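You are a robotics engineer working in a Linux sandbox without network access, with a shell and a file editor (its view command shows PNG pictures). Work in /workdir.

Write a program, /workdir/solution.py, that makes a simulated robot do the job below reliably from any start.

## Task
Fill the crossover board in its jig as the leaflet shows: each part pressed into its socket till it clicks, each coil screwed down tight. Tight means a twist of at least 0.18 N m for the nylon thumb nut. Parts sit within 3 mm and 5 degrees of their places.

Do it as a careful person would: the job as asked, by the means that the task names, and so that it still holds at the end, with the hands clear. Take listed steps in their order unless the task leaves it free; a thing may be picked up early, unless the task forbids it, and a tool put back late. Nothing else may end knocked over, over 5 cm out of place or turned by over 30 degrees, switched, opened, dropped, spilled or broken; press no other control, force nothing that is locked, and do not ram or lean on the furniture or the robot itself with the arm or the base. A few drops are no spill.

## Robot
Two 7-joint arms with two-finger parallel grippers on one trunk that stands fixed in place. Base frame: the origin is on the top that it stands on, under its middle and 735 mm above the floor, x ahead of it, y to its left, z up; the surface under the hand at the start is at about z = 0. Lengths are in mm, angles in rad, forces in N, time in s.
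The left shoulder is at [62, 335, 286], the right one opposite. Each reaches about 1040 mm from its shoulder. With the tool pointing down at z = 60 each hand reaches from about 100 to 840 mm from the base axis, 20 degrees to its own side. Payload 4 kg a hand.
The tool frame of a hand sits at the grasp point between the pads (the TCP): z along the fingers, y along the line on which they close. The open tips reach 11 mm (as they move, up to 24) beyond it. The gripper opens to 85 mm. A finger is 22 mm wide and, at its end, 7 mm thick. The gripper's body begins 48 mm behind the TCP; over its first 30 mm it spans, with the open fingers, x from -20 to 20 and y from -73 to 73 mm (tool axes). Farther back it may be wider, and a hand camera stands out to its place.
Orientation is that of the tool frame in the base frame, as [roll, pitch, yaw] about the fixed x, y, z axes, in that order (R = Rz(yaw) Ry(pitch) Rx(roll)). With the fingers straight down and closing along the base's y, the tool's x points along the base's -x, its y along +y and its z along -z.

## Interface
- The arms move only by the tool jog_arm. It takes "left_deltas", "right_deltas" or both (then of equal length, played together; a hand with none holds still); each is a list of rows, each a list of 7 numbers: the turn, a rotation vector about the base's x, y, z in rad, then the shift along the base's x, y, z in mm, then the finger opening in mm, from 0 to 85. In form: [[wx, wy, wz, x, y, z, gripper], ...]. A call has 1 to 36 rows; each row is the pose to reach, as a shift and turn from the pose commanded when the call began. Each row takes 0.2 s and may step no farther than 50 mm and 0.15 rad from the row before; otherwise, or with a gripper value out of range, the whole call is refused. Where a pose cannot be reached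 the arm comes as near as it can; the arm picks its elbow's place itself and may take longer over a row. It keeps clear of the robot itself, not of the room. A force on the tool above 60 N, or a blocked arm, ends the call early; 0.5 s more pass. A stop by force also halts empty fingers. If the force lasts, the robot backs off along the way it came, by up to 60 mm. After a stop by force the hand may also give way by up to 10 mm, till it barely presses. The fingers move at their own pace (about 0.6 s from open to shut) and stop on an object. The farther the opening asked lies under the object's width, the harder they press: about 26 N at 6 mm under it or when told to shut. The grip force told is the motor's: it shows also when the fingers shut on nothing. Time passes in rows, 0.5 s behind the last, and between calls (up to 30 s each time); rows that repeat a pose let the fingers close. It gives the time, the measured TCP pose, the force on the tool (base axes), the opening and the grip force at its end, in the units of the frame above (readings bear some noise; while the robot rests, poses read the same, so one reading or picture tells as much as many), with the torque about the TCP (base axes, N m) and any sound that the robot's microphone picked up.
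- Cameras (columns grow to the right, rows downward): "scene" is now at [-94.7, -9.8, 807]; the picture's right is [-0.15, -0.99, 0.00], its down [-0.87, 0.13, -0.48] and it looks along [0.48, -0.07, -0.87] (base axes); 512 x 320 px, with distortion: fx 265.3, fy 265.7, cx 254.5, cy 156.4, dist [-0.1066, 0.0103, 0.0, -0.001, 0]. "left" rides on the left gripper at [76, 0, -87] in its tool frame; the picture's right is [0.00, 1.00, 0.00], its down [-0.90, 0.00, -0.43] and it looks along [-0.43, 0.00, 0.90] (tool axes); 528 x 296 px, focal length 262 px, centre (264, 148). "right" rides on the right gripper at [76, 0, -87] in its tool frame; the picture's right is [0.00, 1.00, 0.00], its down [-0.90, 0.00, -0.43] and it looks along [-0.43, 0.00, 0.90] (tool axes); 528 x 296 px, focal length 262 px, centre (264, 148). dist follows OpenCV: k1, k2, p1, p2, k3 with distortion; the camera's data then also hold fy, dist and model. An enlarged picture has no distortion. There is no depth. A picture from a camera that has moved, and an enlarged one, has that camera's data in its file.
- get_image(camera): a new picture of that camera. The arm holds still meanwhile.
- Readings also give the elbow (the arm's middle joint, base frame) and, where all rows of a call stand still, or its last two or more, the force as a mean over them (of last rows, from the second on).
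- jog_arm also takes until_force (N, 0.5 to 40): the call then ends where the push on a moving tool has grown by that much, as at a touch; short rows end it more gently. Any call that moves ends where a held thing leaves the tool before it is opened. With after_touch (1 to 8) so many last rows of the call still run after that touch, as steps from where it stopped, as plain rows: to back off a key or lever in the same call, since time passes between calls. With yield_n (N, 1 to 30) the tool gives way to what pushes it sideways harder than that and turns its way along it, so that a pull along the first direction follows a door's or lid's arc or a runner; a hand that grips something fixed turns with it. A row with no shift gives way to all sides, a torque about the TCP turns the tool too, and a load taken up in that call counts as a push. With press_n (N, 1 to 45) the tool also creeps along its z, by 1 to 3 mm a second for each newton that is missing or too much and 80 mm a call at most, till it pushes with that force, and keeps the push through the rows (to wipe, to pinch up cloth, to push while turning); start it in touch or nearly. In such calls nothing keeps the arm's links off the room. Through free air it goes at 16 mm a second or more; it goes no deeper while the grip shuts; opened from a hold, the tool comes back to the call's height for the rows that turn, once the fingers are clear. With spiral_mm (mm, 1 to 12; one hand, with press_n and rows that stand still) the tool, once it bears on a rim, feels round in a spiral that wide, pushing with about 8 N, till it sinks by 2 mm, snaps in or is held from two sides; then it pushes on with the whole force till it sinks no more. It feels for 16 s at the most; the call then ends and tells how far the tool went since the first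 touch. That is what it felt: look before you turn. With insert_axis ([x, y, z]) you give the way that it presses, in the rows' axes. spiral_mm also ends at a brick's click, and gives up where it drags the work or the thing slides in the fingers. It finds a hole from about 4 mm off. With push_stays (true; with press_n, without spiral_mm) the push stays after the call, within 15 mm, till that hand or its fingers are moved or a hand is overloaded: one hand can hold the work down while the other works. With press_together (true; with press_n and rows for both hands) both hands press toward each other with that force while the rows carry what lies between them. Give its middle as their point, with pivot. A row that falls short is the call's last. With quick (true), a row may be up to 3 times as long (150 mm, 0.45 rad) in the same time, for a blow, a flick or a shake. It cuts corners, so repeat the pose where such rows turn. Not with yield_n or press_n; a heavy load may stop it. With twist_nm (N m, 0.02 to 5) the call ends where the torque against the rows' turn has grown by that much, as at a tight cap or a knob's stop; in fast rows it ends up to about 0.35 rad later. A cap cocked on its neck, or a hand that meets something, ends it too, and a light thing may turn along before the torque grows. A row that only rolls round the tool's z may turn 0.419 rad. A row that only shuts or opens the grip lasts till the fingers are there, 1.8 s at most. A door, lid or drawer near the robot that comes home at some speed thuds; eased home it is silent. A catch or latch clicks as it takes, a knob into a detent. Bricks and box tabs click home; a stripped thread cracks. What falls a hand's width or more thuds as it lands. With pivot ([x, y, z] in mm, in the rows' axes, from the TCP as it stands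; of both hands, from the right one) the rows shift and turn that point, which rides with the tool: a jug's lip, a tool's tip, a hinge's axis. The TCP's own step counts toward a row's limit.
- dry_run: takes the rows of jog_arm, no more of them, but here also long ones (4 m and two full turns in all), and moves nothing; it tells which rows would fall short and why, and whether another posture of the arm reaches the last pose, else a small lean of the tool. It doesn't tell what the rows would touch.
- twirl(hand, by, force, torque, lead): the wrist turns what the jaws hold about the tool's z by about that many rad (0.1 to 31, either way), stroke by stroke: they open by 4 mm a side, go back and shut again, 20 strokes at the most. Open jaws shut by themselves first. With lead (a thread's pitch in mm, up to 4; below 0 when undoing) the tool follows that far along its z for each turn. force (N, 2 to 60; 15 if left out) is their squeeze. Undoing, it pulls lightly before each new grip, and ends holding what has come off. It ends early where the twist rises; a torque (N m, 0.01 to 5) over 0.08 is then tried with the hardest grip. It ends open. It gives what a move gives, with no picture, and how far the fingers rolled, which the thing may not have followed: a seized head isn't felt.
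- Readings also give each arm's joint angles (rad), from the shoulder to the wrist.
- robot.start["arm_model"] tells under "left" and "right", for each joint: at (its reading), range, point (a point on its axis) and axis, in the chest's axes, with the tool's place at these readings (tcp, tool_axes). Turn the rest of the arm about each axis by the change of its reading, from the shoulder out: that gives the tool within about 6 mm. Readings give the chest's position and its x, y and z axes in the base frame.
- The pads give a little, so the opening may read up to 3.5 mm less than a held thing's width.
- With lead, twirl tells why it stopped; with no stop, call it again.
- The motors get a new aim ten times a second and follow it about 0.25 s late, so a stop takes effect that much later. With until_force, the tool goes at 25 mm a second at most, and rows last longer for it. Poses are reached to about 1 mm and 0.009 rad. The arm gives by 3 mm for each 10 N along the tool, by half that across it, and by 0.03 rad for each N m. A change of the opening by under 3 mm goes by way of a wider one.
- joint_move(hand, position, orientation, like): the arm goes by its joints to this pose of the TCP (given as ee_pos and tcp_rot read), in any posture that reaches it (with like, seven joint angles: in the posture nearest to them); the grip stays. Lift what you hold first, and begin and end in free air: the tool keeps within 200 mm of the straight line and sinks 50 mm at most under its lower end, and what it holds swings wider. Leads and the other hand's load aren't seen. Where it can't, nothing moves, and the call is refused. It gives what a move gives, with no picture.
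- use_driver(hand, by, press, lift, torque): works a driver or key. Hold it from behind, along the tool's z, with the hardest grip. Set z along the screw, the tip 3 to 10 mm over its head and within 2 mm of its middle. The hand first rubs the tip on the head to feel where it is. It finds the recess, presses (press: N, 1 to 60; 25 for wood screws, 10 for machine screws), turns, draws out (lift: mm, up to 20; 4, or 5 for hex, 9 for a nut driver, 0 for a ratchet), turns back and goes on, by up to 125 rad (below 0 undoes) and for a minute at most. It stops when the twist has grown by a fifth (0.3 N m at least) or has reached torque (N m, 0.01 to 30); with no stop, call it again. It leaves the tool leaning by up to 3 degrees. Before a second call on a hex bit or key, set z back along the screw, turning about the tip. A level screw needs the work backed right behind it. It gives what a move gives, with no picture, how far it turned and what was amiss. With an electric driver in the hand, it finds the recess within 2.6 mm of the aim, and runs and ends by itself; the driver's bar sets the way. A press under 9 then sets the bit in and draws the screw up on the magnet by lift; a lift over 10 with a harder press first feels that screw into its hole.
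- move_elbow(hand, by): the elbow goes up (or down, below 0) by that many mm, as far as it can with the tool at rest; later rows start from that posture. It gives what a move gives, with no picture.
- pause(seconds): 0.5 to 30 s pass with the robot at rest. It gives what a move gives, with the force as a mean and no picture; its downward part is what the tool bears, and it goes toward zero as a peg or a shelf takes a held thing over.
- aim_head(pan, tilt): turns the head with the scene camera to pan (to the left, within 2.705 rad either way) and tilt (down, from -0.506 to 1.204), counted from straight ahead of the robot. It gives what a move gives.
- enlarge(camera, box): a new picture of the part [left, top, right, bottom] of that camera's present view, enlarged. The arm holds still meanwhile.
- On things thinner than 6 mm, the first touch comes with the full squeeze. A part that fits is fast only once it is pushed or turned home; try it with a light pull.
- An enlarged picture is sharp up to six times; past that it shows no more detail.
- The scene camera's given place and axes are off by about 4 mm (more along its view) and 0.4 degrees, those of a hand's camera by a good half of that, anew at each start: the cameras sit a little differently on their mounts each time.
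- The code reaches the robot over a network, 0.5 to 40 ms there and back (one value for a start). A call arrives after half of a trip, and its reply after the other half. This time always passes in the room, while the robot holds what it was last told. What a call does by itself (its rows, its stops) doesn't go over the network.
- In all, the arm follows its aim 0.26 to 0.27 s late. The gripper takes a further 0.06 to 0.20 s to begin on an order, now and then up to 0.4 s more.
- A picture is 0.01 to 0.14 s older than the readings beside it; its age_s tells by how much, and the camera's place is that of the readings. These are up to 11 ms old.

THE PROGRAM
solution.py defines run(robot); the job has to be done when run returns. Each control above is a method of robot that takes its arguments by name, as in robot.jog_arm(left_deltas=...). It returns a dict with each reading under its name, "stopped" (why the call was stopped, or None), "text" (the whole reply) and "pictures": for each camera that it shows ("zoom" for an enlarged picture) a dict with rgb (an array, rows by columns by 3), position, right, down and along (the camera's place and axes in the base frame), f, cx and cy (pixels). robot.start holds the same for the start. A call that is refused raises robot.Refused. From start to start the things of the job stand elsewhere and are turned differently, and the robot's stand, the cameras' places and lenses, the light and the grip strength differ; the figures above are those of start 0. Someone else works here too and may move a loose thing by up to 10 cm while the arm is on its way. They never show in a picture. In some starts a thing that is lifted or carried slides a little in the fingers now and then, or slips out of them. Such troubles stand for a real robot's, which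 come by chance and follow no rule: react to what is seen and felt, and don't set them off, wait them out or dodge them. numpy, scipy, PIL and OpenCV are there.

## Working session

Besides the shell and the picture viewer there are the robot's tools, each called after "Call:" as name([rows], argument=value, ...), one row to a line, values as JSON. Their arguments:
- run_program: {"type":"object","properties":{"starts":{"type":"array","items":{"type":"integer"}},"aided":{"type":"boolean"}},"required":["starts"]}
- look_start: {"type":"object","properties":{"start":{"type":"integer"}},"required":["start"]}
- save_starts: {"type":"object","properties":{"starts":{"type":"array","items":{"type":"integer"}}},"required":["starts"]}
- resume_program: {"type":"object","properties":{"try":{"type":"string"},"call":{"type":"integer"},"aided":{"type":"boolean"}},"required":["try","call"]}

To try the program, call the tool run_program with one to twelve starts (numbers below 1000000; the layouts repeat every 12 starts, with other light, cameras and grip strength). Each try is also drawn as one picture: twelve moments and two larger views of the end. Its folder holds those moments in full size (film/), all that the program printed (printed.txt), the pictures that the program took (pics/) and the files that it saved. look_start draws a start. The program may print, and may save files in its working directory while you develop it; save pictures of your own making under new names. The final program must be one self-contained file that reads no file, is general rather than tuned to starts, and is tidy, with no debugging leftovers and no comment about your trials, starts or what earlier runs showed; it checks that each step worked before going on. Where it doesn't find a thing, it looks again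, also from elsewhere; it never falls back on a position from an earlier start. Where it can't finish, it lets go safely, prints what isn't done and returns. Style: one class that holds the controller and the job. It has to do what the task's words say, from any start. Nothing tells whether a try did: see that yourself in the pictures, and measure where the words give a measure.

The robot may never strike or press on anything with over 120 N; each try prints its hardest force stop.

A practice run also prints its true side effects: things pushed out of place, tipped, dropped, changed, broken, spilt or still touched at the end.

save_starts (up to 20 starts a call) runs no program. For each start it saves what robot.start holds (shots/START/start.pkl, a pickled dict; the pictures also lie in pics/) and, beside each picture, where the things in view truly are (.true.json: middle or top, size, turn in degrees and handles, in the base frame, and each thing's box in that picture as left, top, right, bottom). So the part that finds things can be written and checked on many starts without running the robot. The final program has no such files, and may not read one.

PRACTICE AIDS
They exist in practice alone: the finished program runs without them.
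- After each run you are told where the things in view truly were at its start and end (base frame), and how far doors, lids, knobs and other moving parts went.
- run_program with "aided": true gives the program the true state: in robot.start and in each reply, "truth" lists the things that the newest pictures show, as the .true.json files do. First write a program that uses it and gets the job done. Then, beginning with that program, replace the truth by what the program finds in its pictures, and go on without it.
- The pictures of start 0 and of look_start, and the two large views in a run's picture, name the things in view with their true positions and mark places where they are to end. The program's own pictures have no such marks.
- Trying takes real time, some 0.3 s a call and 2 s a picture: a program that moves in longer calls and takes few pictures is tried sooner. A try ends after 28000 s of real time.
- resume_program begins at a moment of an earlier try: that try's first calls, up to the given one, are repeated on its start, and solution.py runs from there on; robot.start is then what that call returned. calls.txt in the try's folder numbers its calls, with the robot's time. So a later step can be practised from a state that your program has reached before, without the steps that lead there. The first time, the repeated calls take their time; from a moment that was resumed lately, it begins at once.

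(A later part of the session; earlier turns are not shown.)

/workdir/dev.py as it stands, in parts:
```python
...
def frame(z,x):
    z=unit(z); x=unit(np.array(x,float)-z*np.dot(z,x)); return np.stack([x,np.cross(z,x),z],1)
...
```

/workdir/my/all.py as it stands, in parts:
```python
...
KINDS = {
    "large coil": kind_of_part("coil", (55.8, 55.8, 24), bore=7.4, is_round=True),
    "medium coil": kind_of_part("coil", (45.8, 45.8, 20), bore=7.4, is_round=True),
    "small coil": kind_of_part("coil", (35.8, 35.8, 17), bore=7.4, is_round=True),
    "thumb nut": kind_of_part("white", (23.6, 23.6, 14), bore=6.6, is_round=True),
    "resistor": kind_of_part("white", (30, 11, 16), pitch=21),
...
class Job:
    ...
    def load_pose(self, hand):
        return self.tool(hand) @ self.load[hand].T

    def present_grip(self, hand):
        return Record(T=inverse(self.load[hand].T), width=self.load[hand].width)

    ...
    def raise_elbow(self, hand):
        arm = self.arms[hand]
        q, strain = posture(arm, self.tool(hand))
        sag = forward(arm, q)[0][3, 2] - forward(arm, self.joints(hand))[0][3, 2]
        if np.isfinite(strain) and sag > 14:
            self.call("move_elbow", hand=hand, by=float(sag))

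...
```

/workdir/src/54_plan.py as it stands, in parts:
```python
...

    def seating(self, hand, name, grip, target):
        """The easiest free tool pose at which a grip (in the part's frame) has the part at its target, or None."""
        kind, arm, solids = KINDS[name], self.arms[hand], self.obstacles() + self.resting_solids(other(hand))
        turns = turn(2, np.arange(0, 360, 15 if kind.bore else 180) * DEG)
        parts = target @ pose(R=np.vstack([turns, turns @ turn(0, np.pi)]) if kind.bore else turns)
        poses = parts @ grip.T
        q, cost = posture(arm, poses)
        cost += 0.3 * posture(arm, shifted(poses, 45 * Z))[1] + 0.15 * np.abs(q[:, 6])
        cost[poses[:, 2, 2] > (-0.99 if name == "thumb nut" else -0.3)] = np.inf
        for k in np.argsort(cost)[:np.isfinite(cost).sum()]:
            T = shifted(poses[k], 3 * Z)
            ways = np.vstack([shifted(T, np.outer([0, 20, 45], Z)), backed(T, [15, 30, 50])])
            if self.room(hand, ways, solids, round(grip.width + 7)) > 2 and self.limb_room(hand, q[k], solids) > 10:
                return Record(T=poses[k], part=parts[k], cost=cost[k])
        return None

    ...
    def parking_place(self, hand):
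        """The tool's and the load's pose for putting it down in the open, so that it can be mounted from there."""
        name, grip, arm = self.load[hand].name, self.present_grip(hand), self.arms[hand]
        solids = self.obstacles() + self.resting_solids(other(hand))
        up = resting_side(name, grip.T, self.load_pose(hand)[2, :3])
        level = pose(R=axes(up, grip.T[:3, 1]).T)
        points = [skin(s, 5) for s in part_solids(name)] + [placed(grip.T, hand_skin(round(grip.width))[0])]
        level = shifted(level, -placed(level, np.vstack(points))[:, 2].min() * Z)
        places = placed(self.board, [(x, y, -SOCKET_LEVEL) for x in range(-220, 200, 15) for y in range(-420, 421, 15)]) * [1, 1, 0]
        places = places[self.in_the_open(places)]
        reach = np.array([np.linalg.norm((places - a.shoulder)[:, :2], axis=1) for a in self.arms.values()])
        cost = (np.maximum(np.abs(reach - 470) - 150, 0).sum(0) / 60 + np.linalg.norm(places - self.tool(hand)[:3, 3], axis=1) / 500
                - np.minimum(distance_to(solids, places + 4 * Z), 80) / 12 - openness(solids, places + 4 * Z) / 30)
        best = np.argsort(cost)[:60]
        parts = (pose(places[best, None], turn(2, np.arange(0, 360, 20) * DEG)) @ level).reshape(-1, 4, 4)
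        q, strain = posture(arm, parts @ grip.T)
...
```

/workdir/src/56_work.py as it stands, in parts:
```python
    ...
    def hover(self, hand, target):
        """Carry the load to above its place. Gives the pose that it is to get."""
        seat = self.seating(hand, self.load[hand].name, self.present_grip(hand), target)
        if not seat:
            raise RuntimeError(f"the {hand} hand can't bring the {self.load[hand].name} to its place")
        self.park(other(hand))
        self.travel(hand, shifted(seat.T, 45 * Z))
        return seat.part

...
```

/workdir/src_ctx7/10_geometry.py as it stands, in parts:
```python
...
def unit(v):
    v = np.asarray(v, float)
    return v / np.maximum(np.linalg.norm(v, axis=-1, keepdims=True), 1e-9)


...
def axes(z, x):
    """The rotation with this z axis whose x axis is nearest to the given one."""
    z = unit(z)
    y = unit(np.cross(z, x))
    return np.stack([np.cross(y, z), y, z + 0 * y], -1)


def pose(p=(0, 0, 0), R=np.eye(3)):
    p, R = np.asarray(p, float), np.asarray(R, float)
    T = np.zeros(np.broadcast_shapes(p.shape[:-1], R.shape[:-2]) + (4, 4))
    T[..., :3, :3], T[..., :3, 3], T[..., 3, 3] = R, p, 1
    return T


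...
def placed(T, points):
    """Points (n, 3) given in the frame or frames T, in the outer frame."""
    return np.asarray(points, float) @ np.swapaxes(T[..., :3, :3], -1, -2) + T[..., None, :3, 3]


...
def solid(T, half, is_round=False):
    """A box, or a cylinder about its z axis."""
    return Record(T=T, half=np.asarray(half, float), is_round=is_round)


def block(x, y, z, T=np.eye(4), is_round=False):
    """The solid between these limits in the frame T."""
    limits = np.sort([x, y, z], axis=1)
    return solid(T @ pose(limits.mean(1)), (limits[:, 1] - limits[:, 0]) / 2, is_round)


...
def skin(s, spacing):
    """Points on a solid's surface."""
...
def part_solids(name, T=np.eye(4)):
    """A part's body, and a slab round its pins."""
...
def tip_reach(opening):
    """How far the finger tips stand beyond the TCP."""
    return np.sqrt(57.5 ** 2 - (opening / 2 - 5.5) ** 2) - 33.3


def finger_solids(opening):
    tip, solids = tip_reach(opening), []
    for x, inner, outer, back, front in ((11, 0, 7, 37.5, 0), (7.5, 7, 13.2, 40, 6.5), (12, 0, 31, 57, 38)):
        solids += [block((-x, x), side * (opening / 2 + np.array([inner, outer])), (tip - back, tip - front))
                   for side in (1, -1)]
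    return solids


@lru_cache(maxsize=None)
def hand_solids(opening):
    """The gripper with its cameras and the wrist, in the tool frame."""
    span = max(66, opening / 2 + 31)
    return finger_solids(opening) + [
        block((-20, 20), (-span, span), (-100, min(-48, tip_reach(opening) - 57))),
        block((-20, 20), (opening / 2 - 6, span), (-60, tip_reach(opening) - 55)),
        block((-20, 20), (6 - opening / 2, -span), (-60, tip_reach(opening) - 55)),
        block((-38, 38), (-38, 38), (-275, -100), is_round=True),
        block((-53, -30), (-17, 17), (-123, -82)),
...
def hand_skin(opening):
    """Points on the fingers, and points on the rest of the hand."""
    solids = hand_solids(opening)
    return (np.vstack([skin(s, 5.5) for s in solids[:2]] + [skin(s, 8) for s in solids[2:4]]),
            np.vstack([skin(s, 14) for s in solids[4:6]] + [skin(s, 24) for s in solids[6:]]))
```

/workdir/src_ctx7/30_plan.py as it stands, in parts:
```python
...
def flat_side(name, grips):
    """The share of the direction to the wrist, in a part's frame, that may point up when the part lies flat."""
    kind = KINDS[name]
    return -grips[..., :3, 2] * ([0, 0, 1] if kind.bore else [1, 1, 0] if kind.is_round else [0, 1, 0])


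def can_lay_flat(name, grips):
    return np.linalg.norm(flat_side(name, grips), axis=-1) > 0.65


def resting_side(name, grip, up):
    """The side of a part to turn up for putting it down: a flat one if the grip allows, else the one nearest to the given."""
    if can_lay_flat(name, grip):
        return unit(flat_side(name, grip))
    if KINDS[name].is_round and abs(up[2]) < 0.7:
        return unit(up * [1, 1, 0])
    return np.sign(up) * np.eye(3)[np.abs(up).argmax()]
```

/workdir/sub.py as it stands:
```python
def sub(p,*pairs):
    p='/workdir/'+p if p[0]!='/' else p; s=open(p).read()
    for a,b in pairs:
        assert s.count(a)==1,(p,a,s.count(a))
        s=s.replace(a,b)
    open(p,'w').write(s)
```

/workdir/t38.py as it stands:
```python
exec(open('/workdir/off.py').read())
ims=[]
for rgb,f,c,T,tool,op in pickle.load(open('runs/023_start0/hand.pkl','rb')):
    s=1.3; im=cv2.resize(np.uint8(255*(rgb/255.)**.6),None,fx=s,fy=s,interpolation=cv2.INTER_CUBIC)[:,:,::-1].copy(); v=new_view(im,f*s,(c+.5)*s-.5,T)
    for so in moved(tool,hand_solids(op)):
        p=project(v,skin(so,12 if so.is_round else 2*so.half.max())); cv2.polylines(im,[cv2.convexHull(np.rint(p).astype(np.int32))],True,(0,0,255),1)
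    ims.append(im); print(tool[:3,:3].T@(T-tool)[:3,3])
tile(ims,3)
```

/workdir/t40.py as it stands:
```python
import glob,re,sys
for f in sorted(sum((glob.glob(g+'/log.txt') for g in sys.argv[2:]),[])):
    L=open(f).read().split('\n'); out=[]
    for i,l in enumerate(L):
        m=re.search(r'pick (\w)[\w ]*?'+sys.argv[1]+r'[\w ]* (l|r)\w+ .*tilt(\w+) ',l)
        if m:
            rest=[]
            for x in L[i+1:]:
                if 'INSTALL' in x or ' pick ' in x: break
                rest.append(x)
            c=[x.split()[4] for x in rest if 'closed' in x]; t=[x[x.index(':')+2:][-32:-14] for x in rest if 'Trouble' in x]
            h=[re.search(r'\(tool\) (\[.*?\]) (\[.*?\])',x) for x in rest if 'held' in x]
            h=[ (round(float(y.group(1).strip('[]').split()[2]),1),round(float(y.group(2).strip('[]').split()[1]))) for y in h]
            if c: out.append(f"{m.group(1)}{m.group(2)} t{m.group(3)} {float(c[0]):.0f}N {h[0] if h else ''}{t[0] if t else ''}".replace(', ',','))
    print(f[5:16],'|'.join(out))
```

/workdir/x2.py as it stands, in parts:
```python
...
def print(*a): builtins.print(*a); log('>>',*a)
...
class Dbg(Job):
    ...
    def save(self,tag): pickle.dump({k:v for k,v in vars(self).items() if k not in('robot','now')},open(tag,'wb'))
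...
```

```bash
cd /workdir; sed -i "s/for x in rest if 'held' in x\]/for x in rest if x.startswith('    held')]/" t40.py; python t40.py coil 'runs/01[56]_start*' 'runs/022_start*' | tail -24; awk '$2>205 && $2<320' runs/022_start41/calls.txt | cut -d' ' -f1,2,4 | tr '\n' ';' | sed 's/jog_arm/j/g;s/dry_run/d/g;s/enlarge/e/g;s/move_elbow/m/g;s/pause/p/g'
```

```text
015_start27 ll t12 31N (0.0,0)
015_start28 lr t0 31N (-0.1,-1)|ml t0 35N (0.5,-1)|sr t0 32N (-0.0,0)
015_start29 lr t0 38N (0.2,0)|ml t12 39N (-0.3,0)|sl t0 38N (-0.3,0)
015_start30 ll t0 37N (-0.2,-1)|ml t0 37N (-0.4,-1)|sl t0 37N (-0.3,-1)
015_start31 ll t0 37N (-0.4,0)|mr t12 37N (-0.1,0)|sl t0 37N (-0.7,-1)
015_start32 lr t0 31N (0.1,-1)|ml t12 31N (0.0,0)|sl t0 31N (-0.2,0)
015_start33 ll t12 43N (0.3,0)|mr t0 43N (-0.1,0)|sl t0 44N (0.0,0)
016_start34 ml t12 0N ed to 37 mm on a w|ml t12 37N (-0.4,0)
016_start35 ml t0 30N (-0.4,0)
016_start36 ml t0 36N (-0.2,0)
016_start38 ml t12 32N (-0.1,1)
016_start39 mr t12 21N (-0.2,0)
016_start44 ml t12 26N (-0.4,0)
022_start40 lr t0 40N (-0.1,0)|ml t0 40N (0.2,-1)|sr t0 41N (-0.3,-1)
022_start41 lr t0 38N (0.2,0)|ml t12 0N ed to 37 mm on a w|ml t12 37N il slipped out of |ml t12 33N il slipped out of |ml t0 30N il slipped out of |sl t0 29N (-0.4,0)
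022_start42 ll t0 17N (-0.2,0)|ml t0 21N (-0.3,-1)|sl t0 21N (-0.5,0)
022_start43 ll t0 25N (-0.0,0)|mr t12 26N (-0.4,0)|sl t0 22N (-0.7,-1)
022_start45 ll t12 35N (0.2,0)|mr t0 35N (-0.6,0)|sl t0 35N (0.4,0)
022_start46 lr t12 39N (-0.2,0)|ml t12 39N (0.2,0)|sl t0 39N (-0.0,0)
022_start47 lr t0 20N (-0.4,0)|ml t0 21N (-0.1,0)|sr t12 21N (-0.4,0)
022_start48 lr t0 41N (-0.0,0)|ml t0 41N (0.2,0)um coil doesn't fi|ml t12 41N (-0.1,0)|sl t0 41N (-0.3,0)
022_start49 ll t0 32N (-0.2,-1)|ml t12 28N (0.3,-2)|sl t12 29N (-0.6,-1)
022_start50 lr t0 42N (-0.3,0)|ml t12 43N (-0.3,0)|sl t0 42N (-0.1,-1)
022_start51 ll t12 33N (0.3,0)|mr t12 26N (-0.4,0)|sr t12 27N (-0.8,-1)
160 206.1 p;161 206.1 e;162 209.7 d;163 214.3 j;164 215.3 p;165 215.3 e;166 216.8 j;167 218.3 j;168 219.7 j;169 220.8 j;170 221.7 j;171 223.4 j;172 225.9 j;173 226.0 d;174 227.1 j;175 227.2 d;176 229.0 j;177 230.0 p;178 230.0 e;179 230.0 e;180 230.1 e;181 230.1 e;182 230.8 d;183 232.7 j;184 233.8 p;185 233.8 e;186 233.8 d;187 236.2 j;188 237.2 p;189 237.2 e;190 242.8 d;191 245.7 j;192 246.8 p;193 246.8 e;194 248.3 j;195 249.8 j;196 251.2 j;197 252.3 j;198 253.5 j;199 256.0 j;200 256.1 d;201 261.4 j;202 261.7 d;203 268.6 j;204 268.7 d;205 272.4 j;206 273.4 p;207 273.4 e;208 273.4 e;209 273.4 e;210 273.5 e;211 274.4 d;212 276.9 j;213 278.0 p;214 278.0 e;215 278.1 d;216 280.4 j;217 281.5 p;218 281.5 e;219 291.5 d;220 298.4 j;221 298.4 d;222 305.6 j;223 306.6 p;224 306.6 e;225 308.2 j;226 309.7 j;227 311.2 j;228 312.3 j;229 314.2 j;230 316.9 j;231 317.0 d;232 319.5 j;
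```

```bash
cd /workdir; cat > solution.py <<'EOF'
def run(robot):
    s=robot.start
    print([x for x in s['text'].split('\n') if not x.startswith(('right','chest','head','truth'))])
    r=robot.get_image(camera='left')
    r=robot.pause(seconds=1); print(r['left_opening'],r['left_contact_force'])
EOF
```

```text
(no output)
```

Call:
resume_program(try="022_start41", call=201)

```text
start 41: the program ran to its end; ended at 263 s after 2 calls; force stops 0; side effects: none; picture: runs/024_start41/film.png
truly, at the start (base frame, mm): large copper coil middle [303.0, 315.0, 12.0], turned -35.0 degrees; medium copper coil middle [399.0, 332.0, 10.0], turned -74.0 degrees; small copper coil middle [414.0, 39.0, 9.0], turned -125.0 degrees; blue capacitor middle [444.0, -149.0, 10.0], turned 99.0 degrees; ceramic resistor middle [141.0, -79.0, 6.0], turned 118.0 degrees; yellow capacitor middle [454.0, -434.0, 9.0], turned -49.0 degrees; ceramic resistor middle [475.0, 227.0, 6.0], turned -80.0 degrees; yellow capacitor middle [149.0, -160.0, 15.0], turned 112.0 degrees; blue capacitor middle [43.0, -495.0, 10.0], turned 134.0 degrees; green terminal block middle [382.0, -338.0, 7.0], turned 137.0 degrees; red capacitor middle [184.0, -175.0, 6.0], turned -146.0 degrees; plug-in fuse middle [406.0, -551.0, 5.0], turned -166.0 degrees; grey terminal block middle [203.0, -256.0, 7.0], turned 87.0 degrees; red capacitor middle [70.0, 44.0, 6.0], turned -34.0 degrees; grey terminal block middle [441.0, 118.0, 7.0], turned 22.0 degrees; nylon thumb nut middle [430.0, -497.0, 7.0], turned -96.0 degrees
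truly, at the end (base frame, mm): large copper coil middle [372.0, -82.0, 26.0], turned -64.0 degrees; medium copper coil middle [372.0, -170.0, 24.0], turned -146.0 degrees; small copper coil middle [414.0, 39.0, 9.0], turned -125.0 degrees; blue capacitor middle [444.0, -149.0, 10.0], turned 99.0 degrees; ceramic resistor middle [141.0, -79.0, 6.0], turned 118.0 degrees; yellow capacitor middle [454.0, -434.0, 9.0], turned -49.0 degrees; ceramic resistor middle [475.0, 227.0, 6.0], turned -80.0 degrees; ceramic resistor middle [77.0, -437.0, 6.0], turned 53.0 degrees; yellow capacitor middle [149.0, -160.0, 15.0], turned 112.0 degrees; blue capacitor middle [43.0, -495.0, 10.0], turned 134.0 degrees; green terminal block middle [382.0, -338.0, 7.0], turned 137.0 degrees; red capacitor middle [184.0, -175.0, 6.0], turned -146.0 degrees; plug-in fuse middle [406.0, -551.0, 5.0], turned -166.0 degrees; grey terminal block middle [203.0, -256.0, 7.0], turned 87.0 degrees; red capacitor middle [70.0, 44.0, 6.0], turned -34.0 degrees; grey terminal block middle [441.0, 118.0, 7.0], turned 22.0 degrees
['time: 261.4', 'left_ee_pos: [372.2, -169.5, 83.8]', 'left_tcp_rot: [3.14, 0.208, -1.051]', 'left_contact_force: [0.0, 0.6, -0.4]', 'left_ft_torque: [0.01, -0.04, -0.02]', 'left_opening: 36.8', 'left_gripper_force: 0.1', 'left_joint angles: [0.963, 1.037, -0.131, 0.915, 0.113, 1.405, -0.023]', 'left_elbow: [270.9, 35.4, 500.9]', "left joints allow a turn about the tool's z of: [3.491, -3.491]", 'stopped in row 19 (left hand): the held thing left the tool; the commanded pose is now the measured one']
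36.8 [0.4, -0.2, 0.8]
```

```bash
cd /workdir; python - <<'EOF'
from sub import sub
sub('src/10_geometry.py',
('''@lru_cache(maxsize=None)
def hand_solids(opening):
    """The gripper with its cameras and the wrist, in the tool frame."""
    span = max(66, opening / 2 + 31)
    return finger_solids(opening) + [
        block((-20, 20), (-span, span), (-100, min(-48, tip_reach(opening) - 57))),
        block((-20, 20), (opening / 2 - 6, span), (-60, tip_reach(opening) - 55)),
        block((-20, 20), (6 - opening / 2, -span), (-60, tip_reach(opening) - 55)),
''','''def link_solids(opening):
    """The bars on which the fingers swing."""
    knuckle, corner = np.array([0, opening / 2, tip_reach(opening) - 51]), np.array([0, 56 + 0.1 * opening, -63.5 - 0.26 * opening])
    bars = ((knuckle + 24.5 * Y, corner, 14), (corner, np.array([0, 36, -80]), 14), (knuckle + [0, 6, -8], np.array([0, 13, -76]), 20))
    return [solid(pose(mirror * (a + b) / 2, axes(mirror * (b - a), X)), (width, 7, np.linalg.norm(b - a) / 2 + 6))
            for a, b, width in bars for mirror in (X + Y + Z, X - Y + Z)]


@lru_cache(maxsize=None)
def hand_solids(opening):
    """The gripper with its cameras and the wrist, in the tool frame."""
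    return finger_solids(opening) + link_solids(opening) + [
        block((-20, 20), (-28, 28), (-66, -48)),
        block((-20, 20), (-42, 42), (-100, -66)),
'''),
('''np.vstack([skin(s, 14) for s in solids[4:6]] + [skin(s, 24) for s in solids[6:]]))''',
 '''np.vstack([skin(s, 14) for s in solids[4:8]] + [skin(s, 21) for s in solids[8:]]))'''))
sub('src/30_plan.py',
('''def resting_side(name, grip, up):
    """The side of a part to turn up for putting it down: a flat one if the grip allows, else the one nearest to the given."""
    if can_lay_flat(name, grip):
        return unit(flat_side(name, grip))
    if KINDS[name].is_round and abs(up[2]) < 0.7:
        return unit(up * [1, 1, 0])
    return np.sign(up) * np.eye(3)[np.abs(up).argmax()]
''','''def resting_side(name, grip):
    """The direction in a part to turn up for putting it down: a flat side if the grip allows, else leaning toward one."""
    flat, wrist = flat_side(name, grip), -grip[:3, 2]
    if can_lay_flat(name, grip):
        return unit(flat)
    if np.linalg.norm(flat) < 0.2:
        flat = Z if KINDS[name].bore else grip[:3, 0]
    return unit(wrist + 0.7 * unit(flat - wrist * (flat @ wrist)))
'''))
sub('src/54_plan.py',
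('''    def seating(self, hand, name, grip, target):''','''    def seating(self, hand, name, grip, target, margin=1.5):'''),
('''round(grip.width + 7)) > 2 and''','''round(grip.width + 7)) > margin and'''),
('''        up = resting_side(name, grip.T, self.load_pose(hand)[2, :3])
        level = pose(R=axes(up, grip.T[:3, 1]).T)
        points = [skin(s, 5) for s in part_solids(name)] + [placed(grip.T, hand_skin(round(grip.width))[0])]
''','''        level = pose(R=axes(resting_side(name, grip.T), grip.T[:3, 1]).T)
        points = [skin(s, 5) for s in part_solids(name)] + [placed(grip.T, hand_skin(round(grip.width + 16))[0])]
'''))
sub('src/56_work.py',
('''self.present_grip(hand), target)
        if not seat:''','''self.present_grip(hand), target, 0)
        if not seat:'''))
EOF
python t38.py >/dev/null; python -c "
from PIL import Image; i=Image.open('/workdir/my/a.png'); i.crop((0,0,2058,770)).resize((1543,577)).save('/workdir/my/a.png')"; sed -i 's/^    for tl in.*/    for tl in ():/' t37.py;  OMP_NUM_THREADS=1 python t37.py | cut -c1-200 | grep -v "^ \["
```

```text
fuse wall 17.882805151278475 5.235437643945005
214 164 [array([-90., -45.,   0.]), array([-90., -60.,   0.]), array([-90., -75.,   0.]), array([-75., -45.,   0.]), array([-105.,  -60.,    0.])]
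left 22 [[-0.9 46.  50.   0.6]
right 1260 [[ 8.9 46.  50.   0. ]
None 1.1332838535308838
[0, 0]
blue capacitor wall 15.13765253747576 2.424396223220171
124 54 [array([-150.,  -30.,    0.]), array([-150.,  -15.,    0.]), array([-135.,  -45.,    0.]), array([-150.,    0.,    0.]), array([-135.,  -30.,    0.])]
left 1128 [[ 1.7 46.  50.   0. ]
right 935 [[ 1.7 46.  50.   2.4]
None 2.3715085983276367
[0, 0]
```

View /workdir/my/a.png

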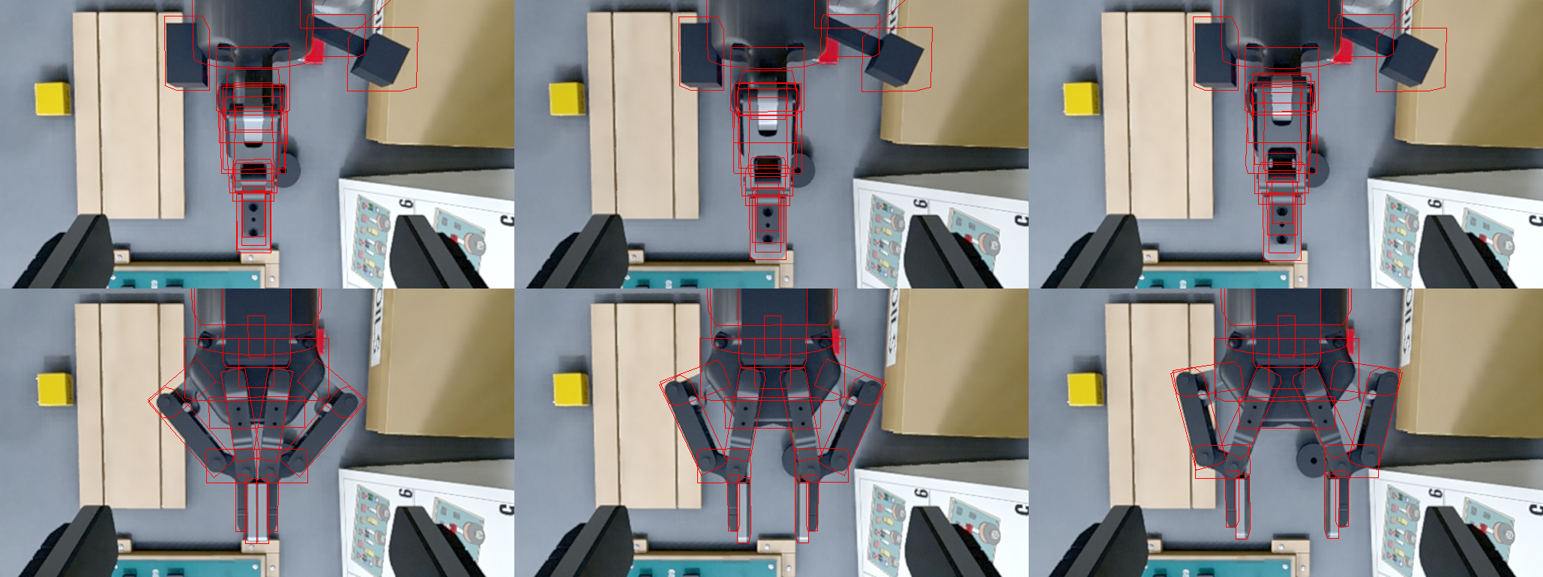

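```bash
cd /workdir; wc -l src/*.py
```

```text
    86 src/00_head.py
   182 src/10_geometry.py
    96 src/15_arm.py
   238 src/20_fit.py
   149 src/25_colour.py
   128 src/27_scene.py
   120 src/28_parts.py
   129 src/30_plan.py
   253 src/50_robot.py
   137 src/52_find.py
   155 src/54_plan.py
   233 src/56_work.py
   116 src/58_job.py
  2022 total
```

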